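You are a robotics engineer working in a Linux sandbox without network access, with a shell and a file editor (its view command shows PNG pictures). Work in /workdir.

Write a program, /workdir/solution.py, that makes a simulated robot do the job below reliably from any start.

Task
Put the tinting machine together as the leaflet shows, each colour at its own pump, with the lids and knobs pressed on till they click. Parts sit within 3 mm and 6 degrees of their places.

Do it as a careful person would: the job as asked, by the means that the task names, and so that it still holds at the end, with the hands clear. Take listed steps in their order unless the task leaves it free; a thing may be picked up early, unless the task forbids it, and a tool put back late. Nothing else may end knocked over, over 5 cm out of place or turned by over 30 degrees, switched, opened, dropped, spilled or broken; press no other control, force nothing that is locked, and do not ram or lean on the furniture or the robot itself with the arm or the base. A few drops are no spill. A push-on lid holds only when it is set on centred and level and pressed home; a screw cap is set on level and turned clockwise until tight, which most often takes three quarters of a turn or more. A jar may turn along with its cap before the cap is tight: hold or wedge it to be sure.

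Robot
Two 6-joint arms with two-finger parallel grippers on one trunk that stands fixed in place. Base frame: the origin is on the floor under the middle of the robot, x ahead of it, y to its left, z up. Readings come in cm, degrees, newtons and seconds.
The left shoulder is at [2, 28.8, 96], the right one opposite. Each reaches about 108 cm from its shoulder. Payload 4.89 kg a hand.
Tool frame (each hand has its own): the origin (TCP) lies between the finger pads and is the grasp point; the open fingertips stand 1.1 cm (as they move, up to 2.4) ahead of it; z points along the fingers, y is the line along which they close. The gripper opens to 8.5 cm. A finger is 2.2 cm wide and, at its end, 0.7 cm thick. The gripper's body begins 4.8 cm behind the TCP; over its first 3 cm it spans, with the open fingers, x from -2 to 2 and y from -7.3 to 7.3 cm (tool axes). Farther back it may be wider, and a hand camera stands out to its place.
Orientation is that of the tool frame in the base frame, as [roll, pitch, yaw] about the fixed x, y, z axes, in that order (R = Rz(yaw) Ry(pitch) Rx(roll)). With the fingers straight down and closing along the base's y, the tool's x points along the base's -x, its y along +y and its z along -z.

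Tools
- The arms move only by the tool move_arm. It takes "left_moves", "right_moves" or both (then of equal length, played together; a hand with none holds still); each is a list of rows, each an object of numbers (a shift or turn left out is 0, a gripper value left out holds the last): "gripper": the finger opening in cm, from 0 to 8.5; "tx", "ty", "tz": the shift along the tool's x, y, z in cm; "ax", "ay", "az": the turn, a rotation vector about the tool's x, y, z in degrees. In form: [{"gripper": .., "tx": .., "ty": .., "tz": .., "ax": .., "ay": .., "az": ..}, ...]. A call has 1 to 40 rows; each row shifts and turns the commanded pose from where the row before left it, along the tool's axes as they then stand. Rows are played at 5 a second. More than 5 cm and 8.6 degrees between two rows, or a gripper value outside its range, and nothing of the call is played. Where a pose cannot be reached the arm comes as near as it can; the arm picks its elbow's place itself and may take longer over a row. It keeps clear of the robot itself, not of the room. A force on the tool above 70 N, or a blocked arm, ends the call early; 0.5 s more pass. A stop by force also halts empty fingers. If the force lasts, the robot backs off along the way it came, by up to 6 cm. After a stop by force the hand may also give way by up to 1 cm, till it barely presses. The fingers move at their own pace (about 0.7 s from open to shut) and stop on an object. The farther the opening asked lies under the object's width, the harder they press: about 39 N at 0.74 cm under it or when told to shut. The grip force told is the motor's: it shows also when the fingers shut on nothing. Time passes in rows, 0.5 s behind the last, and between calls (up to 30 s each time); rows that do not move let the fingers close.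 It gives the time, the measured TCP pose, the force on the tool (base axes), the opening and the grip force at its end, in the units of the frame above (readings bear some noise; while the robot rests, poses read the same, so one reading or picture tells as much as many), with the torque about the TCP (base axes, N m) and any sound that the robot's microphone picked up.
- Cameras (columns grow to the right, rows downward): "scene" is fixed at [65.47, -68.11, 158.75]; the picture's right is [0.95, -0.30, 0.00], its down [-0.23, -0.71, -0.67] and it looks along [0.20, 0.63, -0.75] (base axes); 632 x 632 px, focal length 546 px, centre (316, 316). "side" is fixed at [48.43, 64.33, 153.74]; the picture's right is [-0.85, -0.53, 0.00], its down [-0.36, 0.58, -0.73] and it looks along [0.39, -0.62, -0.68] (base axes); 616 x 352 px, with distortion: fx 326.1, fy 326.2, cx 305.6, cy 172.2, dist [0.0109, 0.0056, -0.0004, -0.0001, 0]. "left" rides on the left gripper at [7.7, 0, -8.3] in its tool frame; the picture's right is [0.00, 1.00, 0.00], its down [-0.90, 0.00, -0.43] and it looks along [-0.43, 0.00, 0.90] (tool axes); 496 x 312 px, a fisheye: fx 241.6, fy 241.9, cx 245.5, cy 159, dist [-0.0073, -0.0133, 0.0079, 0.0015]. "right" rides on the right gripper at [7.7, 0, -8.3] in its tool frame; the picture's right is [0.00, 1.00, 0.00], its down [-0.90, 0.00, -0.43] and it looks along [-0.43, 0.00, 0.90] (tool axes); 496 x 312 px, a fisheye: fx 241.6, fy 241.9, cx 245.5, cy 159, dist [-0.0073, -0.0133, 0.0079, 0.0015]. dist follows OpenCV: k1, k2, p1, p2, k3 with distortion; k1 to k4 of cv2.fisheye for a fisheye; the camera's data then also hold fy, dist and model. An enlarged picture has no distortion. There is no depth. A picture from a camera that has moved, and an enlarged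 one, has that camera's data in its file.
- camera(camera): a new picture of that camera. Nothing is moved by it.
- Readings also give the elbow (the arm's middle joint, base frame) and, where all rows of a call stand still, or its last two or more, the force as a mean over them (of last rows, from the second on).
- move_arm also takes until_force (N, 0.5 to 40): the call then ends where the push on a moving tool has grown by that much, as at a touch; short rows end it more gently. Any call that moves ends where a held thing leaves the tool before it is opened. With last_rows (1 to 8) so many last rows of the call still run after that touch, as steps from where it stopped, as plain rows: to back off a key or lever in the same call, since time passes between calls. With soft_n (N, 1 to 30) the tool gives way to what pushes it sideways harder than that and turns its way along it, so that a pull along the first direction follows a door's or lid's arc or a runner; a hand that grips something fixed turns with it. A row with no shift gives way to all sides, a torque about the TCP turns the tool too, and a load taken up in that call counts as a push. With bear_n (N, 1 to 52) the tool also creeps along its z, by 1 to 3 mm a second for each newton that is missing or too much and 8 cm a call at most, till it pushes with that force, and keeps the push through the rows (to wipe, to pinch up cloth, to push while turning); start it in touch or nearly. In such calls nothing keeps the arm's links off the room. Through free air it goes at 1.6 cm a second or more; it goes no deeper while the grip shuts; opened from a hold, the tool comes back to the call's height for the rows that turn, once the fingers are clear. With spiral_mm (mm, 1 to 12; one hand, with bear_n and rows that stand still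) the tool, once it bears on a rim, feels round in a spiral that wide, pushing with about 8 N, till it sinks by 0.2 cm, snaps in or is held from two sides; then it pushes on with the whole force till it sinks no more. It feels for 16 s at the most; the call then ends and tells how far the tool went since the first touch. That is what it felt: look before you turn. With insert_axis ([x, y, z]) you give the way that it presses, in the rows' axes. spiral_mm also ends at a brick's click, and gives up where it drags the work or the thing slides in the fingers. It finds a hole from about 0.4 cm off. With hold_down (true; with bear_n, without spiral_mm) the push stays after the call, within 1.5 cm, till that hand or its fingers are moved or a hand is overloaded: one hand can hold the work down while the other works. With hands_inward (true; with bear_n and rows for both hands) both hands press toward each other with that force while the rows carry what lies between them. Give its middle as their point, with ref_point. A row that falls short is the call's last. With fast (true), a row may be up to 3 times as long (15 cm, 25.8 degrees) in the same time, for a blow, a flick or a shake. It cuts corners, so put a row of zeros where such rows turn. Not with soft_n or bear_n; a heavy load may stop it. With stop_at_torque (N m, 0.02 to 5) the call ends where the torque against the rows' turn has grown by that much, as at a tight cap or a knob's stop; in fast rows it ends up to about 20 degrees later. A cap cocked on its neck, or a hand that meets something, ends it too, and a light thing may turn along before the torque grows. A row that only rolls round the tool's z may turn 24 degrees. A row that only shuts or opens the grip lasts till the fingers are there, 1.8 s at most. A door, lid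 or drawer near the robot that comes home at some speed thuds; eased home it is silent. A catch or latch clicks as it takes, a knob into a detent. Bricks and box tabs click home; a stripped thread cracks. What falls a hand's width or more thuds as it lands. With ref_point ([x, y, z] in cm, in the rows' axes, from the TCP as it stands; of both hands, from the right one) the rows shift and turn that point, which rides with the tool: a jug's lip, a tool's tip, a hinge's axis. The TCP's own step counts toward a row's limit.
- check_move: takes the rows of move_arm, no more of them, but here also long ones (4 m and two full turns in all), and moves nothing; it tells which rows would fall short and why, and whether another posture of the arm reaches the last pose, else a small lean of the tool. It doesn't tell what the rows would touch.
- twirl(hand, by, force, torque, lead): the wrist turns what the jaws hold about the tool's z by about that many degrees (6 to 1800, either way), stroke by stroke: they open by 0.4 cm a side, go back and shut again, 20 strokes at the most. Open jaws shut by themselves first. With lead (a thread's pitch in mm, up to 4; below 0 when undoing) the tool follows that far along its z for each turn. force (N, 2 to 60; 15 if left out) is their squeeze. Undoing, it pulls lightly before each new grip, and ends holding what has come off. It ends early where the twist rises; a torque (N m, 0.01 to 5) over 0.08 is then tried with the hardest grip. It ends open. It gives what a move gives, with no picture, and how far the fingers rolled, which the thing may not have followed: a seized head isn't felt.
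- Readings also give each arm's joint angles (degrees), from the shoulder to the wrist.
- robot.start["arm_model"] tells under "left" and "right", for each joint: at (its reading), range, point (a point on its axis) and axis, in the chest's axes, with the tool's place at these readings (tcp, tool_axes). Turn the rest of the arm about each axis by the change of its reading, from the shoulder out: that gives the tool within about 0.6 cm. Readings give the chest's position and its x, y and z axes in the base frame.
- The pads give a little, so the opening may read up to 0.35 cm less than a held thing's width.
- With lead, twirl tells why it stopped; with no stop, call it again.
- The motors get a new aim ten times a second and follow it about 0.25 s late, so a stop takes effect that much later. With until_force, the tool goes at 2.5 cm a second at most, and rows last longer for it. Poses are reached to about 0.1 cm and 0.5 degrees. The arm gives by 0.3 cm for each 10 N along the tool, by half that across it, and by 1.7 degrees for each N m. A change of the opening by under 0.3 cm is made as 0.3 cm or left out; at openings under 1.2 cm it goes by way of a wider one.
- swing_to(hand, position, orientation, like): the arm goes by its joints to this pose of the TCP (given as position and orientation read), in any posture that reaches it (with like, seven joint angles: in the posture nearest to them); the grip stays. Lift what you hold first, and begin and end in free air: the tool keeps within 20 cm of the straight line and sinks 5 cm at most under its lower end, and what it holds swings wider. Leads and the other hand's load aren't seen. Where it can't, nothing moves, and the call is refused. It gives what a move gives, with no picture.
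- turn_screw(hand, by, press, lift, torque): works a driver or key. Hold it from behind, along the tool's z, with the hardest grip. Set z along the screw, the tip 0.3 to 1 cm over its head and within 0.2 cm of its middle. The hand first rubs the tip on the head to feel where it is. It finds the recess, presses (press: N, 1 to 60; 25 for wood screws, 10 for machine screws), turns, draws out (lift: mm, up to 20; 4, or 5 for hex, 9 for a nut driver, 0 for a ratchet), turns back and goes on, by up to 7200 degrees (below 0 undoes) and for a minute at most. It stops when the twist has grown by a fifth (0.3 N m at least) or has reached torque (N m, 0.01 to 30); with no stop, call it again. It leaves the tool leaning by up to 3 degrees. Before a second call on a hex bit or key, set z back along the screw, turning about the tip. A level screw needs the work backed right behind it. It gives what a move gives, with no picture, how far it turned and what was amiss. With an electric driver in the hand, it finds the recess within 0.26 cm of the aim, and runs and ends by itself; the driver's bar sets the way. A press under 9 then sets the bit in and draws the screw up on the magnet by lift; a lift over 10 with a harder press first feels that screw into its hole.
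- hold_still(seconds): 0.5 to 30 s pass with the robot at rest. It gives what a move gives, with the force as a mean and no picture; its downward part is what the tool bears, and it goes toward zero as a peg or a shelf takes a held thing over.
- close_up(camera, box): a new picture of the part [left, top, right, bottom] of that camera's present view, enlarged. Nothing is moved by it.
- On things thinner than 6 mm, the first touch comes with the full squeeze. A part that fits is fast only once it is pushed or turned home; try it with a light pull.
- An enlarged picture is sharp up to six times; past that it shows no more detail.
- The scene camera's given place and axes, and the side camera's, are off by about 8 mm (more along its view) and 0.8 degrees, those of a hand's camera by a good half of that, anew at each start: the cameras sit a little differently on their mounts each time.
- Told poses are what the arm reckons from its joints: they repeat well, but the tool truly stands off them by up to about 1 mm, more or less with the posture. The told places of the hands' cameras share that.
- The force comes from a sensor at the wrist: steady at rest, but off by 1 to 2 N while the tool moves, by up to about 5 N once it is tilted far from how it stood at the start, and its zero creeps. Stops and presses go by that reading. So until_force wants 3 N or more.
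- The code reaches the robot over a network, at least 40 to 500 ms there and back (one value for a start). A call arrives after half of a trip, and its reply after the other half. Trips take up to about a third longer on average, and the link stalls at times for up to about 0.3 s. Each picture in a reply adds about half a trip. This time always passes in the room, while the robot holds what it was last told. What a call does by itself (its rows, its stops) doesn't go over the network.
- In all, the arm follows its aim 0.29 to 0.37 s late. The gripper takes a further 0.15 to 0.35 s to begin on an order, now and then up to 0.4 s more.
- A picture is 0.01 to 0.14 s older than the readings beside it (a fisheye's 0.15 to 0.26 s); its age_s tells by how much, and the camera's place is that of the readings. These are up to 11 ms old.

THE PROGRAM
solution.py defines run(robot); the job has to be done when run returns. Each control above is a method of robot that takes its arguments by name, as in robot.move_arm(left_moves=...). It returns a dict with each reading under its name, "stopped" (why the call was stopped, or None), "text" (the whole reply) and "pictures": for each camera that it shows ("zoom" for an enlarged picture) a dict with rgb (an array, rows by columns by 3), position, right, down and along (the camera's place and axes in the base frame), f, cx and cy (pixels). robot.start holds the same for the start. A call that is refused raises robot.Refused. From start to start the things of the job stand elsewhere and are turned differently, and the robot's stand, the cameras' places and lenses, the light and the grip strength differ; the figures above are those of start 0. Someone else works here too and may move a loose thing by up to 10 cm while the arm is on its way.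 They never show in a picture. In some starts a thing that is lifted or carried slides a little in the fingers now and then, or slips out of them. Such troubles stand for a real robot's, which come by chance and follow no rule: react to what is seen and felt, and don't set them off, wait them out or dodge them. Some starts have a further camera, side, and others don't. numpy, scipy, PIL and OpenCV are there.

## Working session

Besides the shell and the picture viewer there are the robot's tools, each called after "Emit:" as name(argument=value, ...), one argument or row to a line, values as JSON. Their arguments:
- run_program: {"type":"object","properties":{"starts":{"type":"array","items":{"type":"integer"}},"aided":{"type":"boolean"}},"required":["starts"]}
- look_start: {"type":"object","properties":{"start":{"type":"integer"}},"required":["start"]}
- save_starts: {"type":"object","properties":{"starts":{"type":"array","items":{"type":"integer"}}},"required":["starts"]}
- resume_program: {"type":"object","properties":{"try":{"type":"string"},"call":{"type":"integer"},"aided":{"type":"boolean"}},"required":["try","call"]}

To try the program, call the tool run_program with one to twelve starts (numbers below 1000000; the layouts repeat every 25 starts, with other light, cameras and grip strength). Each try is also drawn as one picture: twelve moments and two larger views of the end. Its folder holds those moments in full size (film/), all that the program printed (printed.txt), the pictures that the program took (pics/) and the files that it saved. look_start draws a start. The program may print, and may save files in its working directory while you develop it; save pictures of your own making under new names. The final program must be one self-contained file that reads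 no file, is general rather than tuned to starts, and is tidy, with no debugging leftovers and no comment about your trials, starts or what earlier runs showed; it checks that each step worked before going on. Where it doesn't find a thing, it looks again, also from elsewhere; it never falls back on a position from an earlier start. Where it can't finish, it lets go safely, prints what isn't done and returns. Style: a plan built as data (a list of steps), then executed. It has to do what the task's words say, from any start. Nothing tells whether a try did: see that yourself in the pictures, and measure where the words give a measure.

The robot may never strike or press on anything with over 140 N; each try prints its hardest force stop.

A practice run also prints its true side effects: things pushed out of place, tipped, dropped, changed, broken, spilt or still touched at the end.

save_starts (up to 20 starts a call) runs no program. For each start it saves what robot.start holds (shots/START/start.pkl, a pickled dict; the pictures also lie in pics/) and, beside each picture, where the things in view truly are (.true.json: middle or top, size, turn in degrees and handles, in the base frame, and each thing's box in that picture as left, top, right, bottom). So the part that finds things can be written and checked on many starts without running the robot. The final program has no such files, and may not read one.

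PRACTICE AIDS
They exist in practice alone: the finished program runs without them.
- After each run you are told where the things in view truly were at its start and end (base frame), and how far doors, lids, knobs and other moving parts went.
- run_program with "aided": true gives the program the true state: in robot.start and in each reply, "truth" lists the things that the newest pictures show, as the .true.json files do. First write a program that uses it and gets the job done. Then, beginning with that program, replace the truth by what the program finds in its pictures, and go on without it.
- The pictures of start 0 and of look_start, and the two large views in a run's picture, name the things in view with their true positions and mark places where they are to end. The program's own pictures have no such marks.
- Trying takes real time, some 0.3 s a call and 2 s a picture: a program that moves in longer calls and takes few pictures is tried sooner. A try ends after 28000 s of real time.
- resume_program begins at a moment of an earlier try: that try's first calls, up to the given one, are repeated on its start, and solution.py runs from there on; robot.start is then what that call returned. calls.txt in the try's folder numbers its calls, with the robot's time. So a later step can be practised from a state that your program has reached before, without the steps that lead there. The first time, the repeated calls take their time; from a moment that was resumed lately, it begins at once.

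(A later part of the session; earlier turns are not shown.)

Emit:
run_program(
  starts=[71313,208015,9466,555017,34020,760021,18122,642023],
)

```text
start 71313: the program ran to its end; ended at 1035 s after 478 calls; force stops 0; side effects: none; picture: runs/035_start71313/film.png
truly, at the start (base frame, cm): tinting machine middle [71.6, 2.0, 85.0], turned -90.0 degrees; red canister middle [84.9, 40.2, 84.5], turned 65.0 degrees; stirring paddle middle [84.5, -4.2, 85.5], turned -33.0 degrees; red plunger middle [60.5, -22.1, 84.2], turned 171.0 degrees; yellow canister middle [73.2, 38.7, 84.7], turned 76.0 degrees; stirring paddle middle [84.8, -17.2, 85.5], turned 4.0 degrees; yellow plunger middle [76.6, -37.6, 84.2], turned -70.0 degrees; blue canister middle [74.0, 21.6, 84.7], turned -90.0 degrees; stirring paddle middle [87.4, -41.2, 82.0], turned 25.0 degrees; blue plunger middle [62.8, -39.0, 83.3], turned -7.0 degrees; canister lid middle [64.8, 43.6, 81.3], turned 160.0 degrees; grey stirrer knob middle [60.7, -15.6, 81.8], turned -161.0 degrees; canister lid middle [66.8, 29.6, 81.6], turned -90.0 degrees; grey stirrer knob middle [68.3, -23.5, 81.8], turned -52.0 degrees; canister lid middle [66.8, 20.8, 81.6], turned -90.0 degrees; grey stirrer knob middle [62.3, -33.9, 81.8], turned 159.0 degrees
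truly, at the end (base frame, cm): tinting machine middle [71.6, 2.0, 85.0], turned -90.0 degrees; red canister middle [74.8, 11.0, 87.3], turned 31.0 degrees; stirring paddle middle [74.9, -7.0, 88.7], turned 53.0 degrees; red plunger middle [68.4, 11.0, 87.4], turned 159.0 degrees; yellow canister middle [74.8, 1.9, 87.3], turned 43.0 degrees; stirring paddle middle [74.8, 11.0, 88.7], turned 41.0 degrees; yellow plunger middle [68.4, 2.0, 87.4], turned -32.0 degrees; blue canister middle [74.8, -7.0, 87.3], turned -123.0 degrees; stirring paddle middle [74.9, 1.9, 88.7], turned 153.0 degrees; blue plunger middle [68.4, -7.0, 87.4], turned -20.0 degrees; canister lid middle [74.8, 11.0, 91.1], turned 57.0 degrees; grey stirrer knob middle [74.9, 1.9, 93.5], turned 176.0 degrees; canister lid middle [74.8, 1.9, 91.1], turned -111.0 degrees; grey stirrer knob middle [74.9, -7.0, 93.5], turned -34.0 degrees; canister lid middle [74.8, -7.0, 91.1], turned -53.0 degrees; grey stirrer knob middle [74.8, 11.0, 93.5], turned -114.0 degrees

start 208015: the program ran to its end; ended at 985 s after 485 calls; force stops 0; side effects: none; picture: runs/035_start208015/film.png
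truly, at the start (base frame, cm): tinting machine middle [81.6, 7.0, 85.0], turned -90.0 degrees; red canister middle [92.9, 35.5, 84.8], turned -22.0 degrees; stirring paddle middle [75.3, -30.4, 85.7], turned -53.0 degrees; red plunger middle [79.9, -10.4, 84.2], turned -159.0 degrees; yellow canister middle [89.7, 48.8, 84.3], turned 128.0 degrees; stirring paddle middle [97.8, -18.0, 82.4], turned -100.0 degrees; yellow plunger middle [88.5, -27.2, 84.2], turned 3.0 degrees; blue canister middle [91.5, 27.1, 84.7], turned 133.0 degrees; stirring paddle middle [87.2, -32.5, 85.7], turned 6.0 degrees; blue plunger middle [96.1, -2.9, 81.4], turned 99.0 degrees; canister lid middle [76.2, 48.5, 81.3], turned -112.0 degrees; grey stirrer knob middle [71.7, -12.4, 81.8], turned 146.0 degrees; canister lid middle [76.8, 34.6, 81.6], turned -90.0 degrees; grey stirrer knob middle [73.1, -17.3, 81.8], turned -121.0 degrees; canister lid middle [76.8, 25.8, 81.6], turned -90.0 degrees; grey stirrer knob middle [74.7, -23.7, 81.8], turned -154.0 degrees
truly, at the end (base frame, cm): tinting machine middle [81.6, 7.0, 85.0], turned -90.0 degrees; red canister middle [84.8, 16.0, 87.3], turned -69.0 degrees; stirring paddle middle [84.8, 7.1, 88.7], turned -20.0 degrees; red plunger middle [78.4, 16.0, 87.4], turned -165.0 degrees; yellow canister middle [84.8, 7.0, 87.3], turned 39.0 degrees; stirring paddle middle [84.8, 16.0, 88.7], turned -101.0 degrees; yellow plunger middle [78.4, 7.0, 87.4], turned 37.0 degrees; blue canister middle [84.8, -2.0, 87.3], turned 67.0 degrees; stirring paddle middle [84.8, -2.1, 88.7], turned 30.0 degrees; blue plunger middle [78.5, -2.0, 87.4], turned 96.0 degrees; canister lid middle [84.8, 16.0, 91.1], turned 149.0 degrees; grey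 stirrer knob middle [84.8, -2.1, 93.5], turned 163.0 degrees; canister lid middle [84.8, 7.0, 91.1], turned -106.0 degrees; grey stirrer knob middle [84.8, 7.1, 93.5], turned -105.0 degrees; canister lid middle [84.8, -2.0, 91.1], turned -66.0 degrees; grey stirrer knob middle [84.8, 16.0, 93.5], turned -120.0 degrees
mount paddle 3 of 3: something is in the fingers' way

start 9466: the program ran to its end; ended at 887 s after 437 calls; force stops 0; side effects: none; picture: runs/035_start9466/film.png
truly, at the start (base frame, cm): tinting machine middle [76.6, -8.0, 85.0], turned -90.0 degrees; red canister middle [80.7, 24.4, 84.7], turned 118.0 degrees; stirring paddle middle [93.6, -19.4, 82.1], turned -70.0 degrees; red plunger middle [79.0, -29.7, 84.2], turned -24.0 degrees; yellow canister middle [79.6, 34.3, 84.3], turned 18.0 degrees; stirring paddle middle [83.4, -36.0, 85.7], turned -45.0 degrees; yellow plunger middle [88.7, -31.8, 83.3], turned -7.0 degrees; blue canister middle [82.1, 11.4, 84.7], turned -90.0 degrees; stirring paddle middle [83.4, -46.9, 85.7], turned 114.0 degrees; blue plunger middle [85.1, -26.3, 84.2], turned -146.0 degrees; canister lid middle [71.8, 28.4, 81.6], turned -90.0 degrees; grey stirrer knob middle [66.2, -26.5, 81.8], turned 44.0 degrees; canister lid middle [71.8, 19.6, 81.6], turned -90.0 degrees; grey stirrer knob middle [70.0, -38.1, 81.8], turned 1.0 degrees; canister lid middle [71.8, 10.8, 81.6], turned -90.0 degrees; grey stirrer knob middle [72.5, -44.6, 81.8], turned -159.0 degrees
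truly, at the end (base frame, cm): tinting machine middle [76.6, -8.0, 85.0], turned -90.0 degrees; red canister middle [79.8, 1.0, 87.3], turned 75.0 degrees; stirring paddle middle [79.8, -17.1, 88.7], turned -127.0 degrees; red plunger middle [73.4, 1.0, 87.4], turned -17.0 degrees; yellow canister middle [79.9, -8.0, 87.3], turned -87.0 degrees; stirring paddle middle [79.9, -8.0, 88.7], turned -18.0 degrees; yellow plunger middle [73.4, -8.0, 87.4], turned 9.0 degrees; blue canister middle [79.7, -17.0, 87.3], turned -133.0 degrees; stirring paddle middle [79.8, 1.0, 88.7], turned 151.0 degrees; blue plunger middle [73.4, -17.1, 87.4], turned -130.0 degrees; canister lid middle [79.8, 1.0, 91.1], turned -113.0 degrees; grey stirrer knob middle [79.8, 1.0, 93.5], turned 70.0 degrees; canister lid middle [79.7, -17.0, 91.1], turned -122.0 degrees; grey stirrer knob middle [79.9, -8.0, 93.5], turned 29.0 degrees; canister lid middle [79.9, -8.0, 91.1], turned -133.0 degrees; grey stirrer knob middle [79.8, -17.1, 93.5], turned -141.0 degrees

start 555017: the program ran to its end; ended at 840 s after 425 calls; force stops 0; side effects: none; picture: runs/035_start555017/film.png
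truly, at the start (base frame, cm): tinting machine middle [71.6, 12.0, 85.0], turned -90.0 degrees; red canister middle [80.4, 34.9, 84.7], turned 143.0 degrees; stirring paddle middle [70.7, -11.5, 85.7], turned 155.0 degrees; red plunger middle [81.6, -0.7, 84.2], turned -172.0 degrees; yellow canister middle [84.2, 46.6, 84.6], turned 95.0 degrees; stirring paddle middle [78.4, -16.0, 85.7], turned -45.0 degrees; yellow plunger middle [69.2, -5.0, 84.2], turned 90.0 degrees; blue canister middle [71.6, 54.3, 84.3], turned -69.0 degrees; stirring paddle middle [67.2, -23.9, 85.7], turned 95.0 degrees; blue plunger middle [61.7, 11.9, 84.2], turned 44.0 degrees; canister lid middle [62.6, 53.6, 81.3], turned -58.0 degrees; grey stirrer knob middle [63.4, -9.5, 81.8], turned 81.0 degrees; canister lid middle [62.8, 39.8, 81.6], turned -75.0 degrees; grey stirrer knob middle [65.9, -17.6, 81.8], turned 17.0 degrees; canister lid middle [66.8, 30.8, 81.6], turned -90.0 degrees; grey stirrer knob middle [70.1, -30.0, 80.9], turned -169.0 degrees
truly, at the end (base frame, cm): tinting machine middle [71.6, 12.0, 85.0], turned -90.0 degrees; red canister middle [74.9, 21.0, 87.3], turned 145.0 degrees; stirring paddle middle [74.9, 12.0, 88.7], turned -177.0 degrees; red plunger middle [68.4, 20.9, 87.4], turned 107.0 degrees; yellow canister middle [74.8, 12.0, 87.3], turned 56.0 degrees; stirring paddle middle [74.8, 3.1, 88.7], turned -26.0 degrees; yellow plunger middle [68.4, 12.0, 87.4], turned 109.0 degrees; blue canister middle [74.8, 3.0, 87.3], turned -163.0 degrees; stirring paddle middle [74.8, 21.0, 88.7], turned 135.0 degrees; blue plunger middle [68.4, 3.0, 87.4], turned 32.0 degrees; canister lid middle [74.8, 12.0, 91.1], turned -161.0 degrees; grey stirrer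 knob middle [74.9, 12.0, 93.5], turned 99.0 degrees; canister lid middle [74.9, 21.0, 91.1], turned -86.0 degrees; grey stirrer knob middle [74.8, 21.0, 93.5], turned 47.0 degrees; canister lid middle [74.8, 3.0, 91.1], turned -61.0 degrees; grey stirrer knob middle [74.8, 3.1, 93.5], turned 139.0 degrees

start 34020: the program ran to its end; ended at 860 s after 444 calls; force stops 0; side effects: none; picture: runs/035_start34020/film.png
truly, at the start (base frame, cm): tinting machine middle [81.6, 2.0, 85.0], turned -90.0 degrees; red canister middle [85.6, 30.5, 84.7], turned 124.0 degrees; stirring paddle middle [91.7, -19.7, 85.7], turned 14.0 degrees; red plunger middle [71.0, 4.1, 84.2], turned 18.0 degrees; yellow canister middle [85.2, 41.9, 84.7], turned -17.0 degrees; stirring paddle middle [90.2, -31.2, 85.7], turned -158.0 degrees; yellow plunger middle [79.6, -30.1, 84.2], turned 137.0 degrees; blue canister middle [94.3, 28.9, 84.8], turned -77.0 degrees; stirring paddle middle [87.8, -46.4, 82.2], turned 159.0 degrees; blue plunger middle [82.3, -24.3, 84.2], turned 161.0 degrees; canister lid middle [76.8, 38.4, 81.6], turned -90.0 degrees; grey stirrer knob middle [71.0, -14.1, 81.8], turned -25.0 degrees; canister lid middle [72.1, 28.7, 81.6], turned -85.0 degrees; grey stirrer knob middle [72.4, -28.5, 81.8], turned -146.0 degrees; canister lid middle [76.8, 20.8, 81.6], turned -90.0 degrees; grey stirrer knob middle [76.2, -39.9, 80.9], turned 180.0 degrees
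truly, at the end (base frame, cm): tinting machine middle [81.6, 2.0, 85.0], turned -90.0 degrees; red canister middle [84.8, 11.0, 87.3], turned 93.0 degrees; stirring paddle middle [84.8, 1.9, 88.7], turned 31.0 degrees; red plunger middle [78.5, 11.0, 87.4], turned 26.0 degrees; yellow canister middle [84.8, 1.9, 87.3], turned -49.0 degrees; stirring paddle middle [84.9, 11.0, 88.7], turned -130.0 degrees; yellow plunger middle [78.4, 2.0, 87.4], turned 165.0 degrees; blue canister middle [84.8, -7.0, 87.3], turned -130.0 degrees; stirring paddle middle [84.8, -6.9, 88.7], turned -81.0 degrees; blue plunger middle [78.5, -7.0, 87.4], turned 159.0 degrees; canister lid middle [84.8, 1.9, 91.1], turned -123.0 degrees; grey stirrer knob middle [84.8, -6.9, 93.5], turned -7.0 degrees; canister lid middle [84.8, 11.0, 91.1], turned -96.0 degrees; grey stirrer knob middle [84.9, 11.0, 93.5], turned -107.0 degrees; canister lid middle [84.8, -7.0, 91.1], turned -63.0 degrees; grey stirrer knob middle [84.8, 1.9, 93.5], turned -62.0 degrees

start 760021: the program ran to its end; ended at 932 s after 431 calls; force stops 0; side effects: none; picture: runs/035_start760021/film.png
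truly, at the start (base frame, cm): tinting machine middle [71.6, -8.0, 85.0], turned -90.0 degrees; red canister middle [79.2, 13.3, 84.7], turned 77.0 degrees; stirring paddle middle [80.0, -26.1, 85.7], turned 66.0 degrees; red plunger middle [84.2, -17.2, 83.3], turned 41.0 degrees; yellow canister middle [74.7, 22.4, 84.7], turned -52.0 degrees; stirring paddle middle [61.5, -36.0, 85.7], turned 97.0 degrees; yellow plunger middle [71.1, -46.1, 84.2], turned 23.0 degrees; blue canister middle [84.2, 21.2, 84.8], turned 166.0 degrees; stirring paddle middle [82.4, -44.8, 85.7], turned 168.0 degrees; blue plunger middle [83.8, -9.5, 83.3], turned 177.0 degrees; canister lid middle [64.0, 33.2, 81.4], turned 23.0 degrees; grey stirrer knob middle [66.0, -29.9, 81.8], turned 145.0 degrees; canister lid middle [62.6, 18.5, 81.6], turned 3.0 degrees; grey stirrer knob middle [69.9, -38.8, 81.8], turned 116.0 degrees; canister lid middle [69.9, 11.3, 81.6], turned 178.0 degrees; grey stirrer knob middle [63.9, -46.9, 81.8], turned 26.0 degrees
truly, at the end (base frame, cm): tinting machine middle [71.6, -8.0, 85.0], turned -90.0 degrees; red canister middle [74.8, 1.0, 87.3], turned 32.0 degrees; stirring paddle middle [74.9, -8.1, 88.7], turned 81.0 degrees; red plunger middle [68.4, 1.0, 87.4], turned -14.0 degrees; yellow canister middle [74.8, -8.1, 87.3], turned -66.0 degrees; stirring paddle middle [74.8, 1.0, 88.7], turned 131.0 degrees; yellow plunger middle [68.4, -8.0, 87.4], turned 29.0 degrees; blue canister middle [74.8, -17.0, 87.3], turned 124.0 degrees; stirring paddle middle [74.9, -17.1, 88.7], turned -177.0 degrees; blue plunger middle [68.4, -17.0, 87.4], turned -148.0 degrees; canister lid middle [74.8, 1.0, 91.1], turned -90.0 degrees; grey stirrer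 knob middle [74.9, -8.1, 93.5], turned 160.0 degrees; canister lid middle [74.8, -8.1, 91.1], turned -13.0 degrees; grey stirrer knob middle [74.9, -17.1, 93.5], turned 61.0 degrees; canister lid middle [74.8, -17.0, 91.1], turned 154.0 degrees; grey stirrer knob middle [74.8, 1.0, 93.5], turned 69.0 degrees
mount lid 3 of 3: the part is not seen where it was

start 18122: the program ran to its end; ended at 1134 s after 503 calls; force stops 0; side effects: none; picture: runs/035_start18122/film.png
truly, at the start (base frame, cm): tinting machine middle [81.6, -3.0, 85.0], turned -90.0 degrees; red canister middle [90.9, 25.9, 84.7], turned -85.0 degrees; stirring paddle middle [91.7, -24.4, 85.7], turned 156.0 degrees; red plunger middle [72.9, -45.2, 81.4], turned 4.0 degrees; yellow canister middle [88.3, 36.2, 84.7], turned 71.0 degrees; stirring paddle middle [100.4, -2.8, 82.1], turned 99.0 degrees; yellow plunger middle [71.8, -13.6, 84.2], turned 14.0 degrees; blue canister middle [93.4, 8.8, 84.8], turned 45.0 degrees; stirring paddle middle [80.0, -44.9, 84.8], turned 38.0 degrees; blue plunger middle [75.3, -30.4, 84.2], turned -169.0 degrees; canister lid middle [72.3, 33.0, 81.6], turned -61.0 degrees; grey stirrer knob middle [78.2, -23.1, 81.8], turned 37.0 degrees; canister lid middle [76.8, 24.6, 81.6], turned -90.0 degrees; grey stirrer knob middle [70.7, -33.9, 81.8], turned -58.0 degrees; canister lid middle [76.8, 15.8, 81.6], turned -90.0 degrees; grey stirrer knob middle [76.9, -36.8, 81.8], turned 137.0 degrees
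truly, at the end (base frame, cm): tinting machine middle [81.6, -3.0, 85.0], turned -90.0 degrees; red canister middle [84.8, 6.0, 87.3], turned -124.0 degrees; stirring paddle middle [84.8, -3.0, 88.7], turned 166.0 degrees; red plunger middle [78.4, 6.0, 87.4], turned 77.0 degrees; yellow canister middle [84.8, -3.0, 87.3], turned 42.0 degrees; stirring paddle middle [84.9, -11.9, 88.7], turned -124.0 degrees; yellow plunger middle [78.5, -3.0, 87.4], turned 5.0 degrees; blue canister middle [84.8, -12.0, 87.3], turned 11.0 degrees; stirring paddle middle [84.8, 6.1, 88.7], turned 79.0 degrees; blue plunger middle [78.5, -12.0, 87.4], turned -159.0 degrees; canister lid middle [84.8, 6.0, 91.1], turned -79.0 degrees; grey stirrer knob middle [84.9, -11.9, 93.5], turned -24.0 degrees; canister lid middle [84.8, -3.0, 91.1], turned -127.0 degrees; grey stirrer knob middle [84.8, 6.1, 93.5], turned -27.0 degrees; canister lid middle [84.8, -12.0, 91.1], turned -155.0 degrees; grey stirrer knob middle [84.8, -3.0, 93.5], turned -147.0 degrees
mount paddle 3 of 3: the part slipped out
mount paddle 3 of 3: the part slipped out
mount knob 3 of 3: the fingers missed the part

start 642023: the program ran to its end; ended at 791 s after 423 calls; force stops 0; side effects: none; picture: runs/035_start642023/film.png
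truly, at the start (base frame, cm): tinting machine middle [76.6, -3.0, 85.0], turned -90.0 degrees; red canister middle [82.1, 24.8, 84.7], turned -90.0 degrees; stirring paddle middle [89.7, -21.1, 85.5], turned 114.0 degrees; red plunger middle [77.5, -28.9, 84.2], turned -28.0 degrees; yellow canister middle [83.0, 39.1, 84.3], turned 52.0 degrees; stirring paddle middle [89.0, -31.5, 85.8], turned 18.0 degrees; yellow plunger middle [71.8, -31.9, 84.2], turned -169.0 degrees; blue canister middle [82.1, 16.4, 84.7], turned -90.0 degrees; stirring paddle middle [83.7, -48.3, 82.2], turned -49.0 degrees; blue plunger middle [80.8, -20.0, 84.2], turned -141.0 degrees; canister lid middle [70.9, 37.8, 81.5], turned 76.0 degrees; grey stirrer knob middle [71.5, -25.0, 81.8], turned -135.0 degrees; canister lid middle [71.8, 24.6, 81.6], turned -90.0 degrees; grey stirrer knob middle [65.7, -31.5, 81.8], turned 64.0 degrees; canister lid middle [74.1, 16.2, 81.6], turned 5.0 degrees; grey stirrer knob middle [76.6, -44.8, 80.9], turned -51.0 degrees
truly, at the end (base frame, cm): tinting machine middle [76.6, -3.0, 85.0], turned -90.0 degrees; red canister middle [79.9, 6.0, 87.3], turned -80.0 degrees; stirring paddle middle [79.9, -2.9, 88.7], turned 120.0 degrees; red plunger middle [73.4, 6.0, 87.4], turned -19.0 degrees; yellow canister middle [79.8, -3.0, 87.3], turned -33.0 degrees; stirring paddle middle [79.9, 6.0, 88.7], turned 45.0 degrees; yellow plunger middle [73.5, -3.0, 87.4], turned -149.0 degrees; blue canister middle [79.9, -12.0, 87.3], turned -119.0 degrees; stirring paddle middle [79.9, -12.0, 88.7], turned 100.0 degrees; blue plunger middle [73.5, -12.0, 87.4], turned 159.0 degrees; canister lid middle [79.9, 6.0, 91.1], turned -8.0 degrees;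 grey stirrer knob middle [79.9, -2.9, 93.5], turned -77.0 degrees; canister lid middle [79.8, -3.0, 91.1], turned -110.0 degrees; grey stirrer knob middle [79.9, 6.0, 93.5], turned 94.0 degrees; canister lid middle [79.9, -12.0, 91.1], turned -25.0 degrees; grey stirrer knob middle [79.9, -12.0, 93.5], turned 46.0 degrees
```

```bash
cd /workdir; cmp solution.py dev/final_v2.py && echo "solution.py is the tested clean build"; cat runs/03[345]_*/printed.txt | sed 's/.*: //' | sort | uniq -c; grep -l "slipped" runs/03[345]_*/printed.txt; grep -l "Not done" runs/03[345]_*/printed.txt; ls -d runs/03[345]_* | wc -l; grep -c -E "open\(|pickle|truth" solution.py
```

```text
solution.py is the tested clean build
      2 something is in the fingers' way
      5 the fingers missed the part
      5 the part is not seen where it was
      9 the part slipped out
runs/033_start38249/printed.txt
runs/034_start395012/printed.txt
runs/035_start18122/printed.txt
25
0
```

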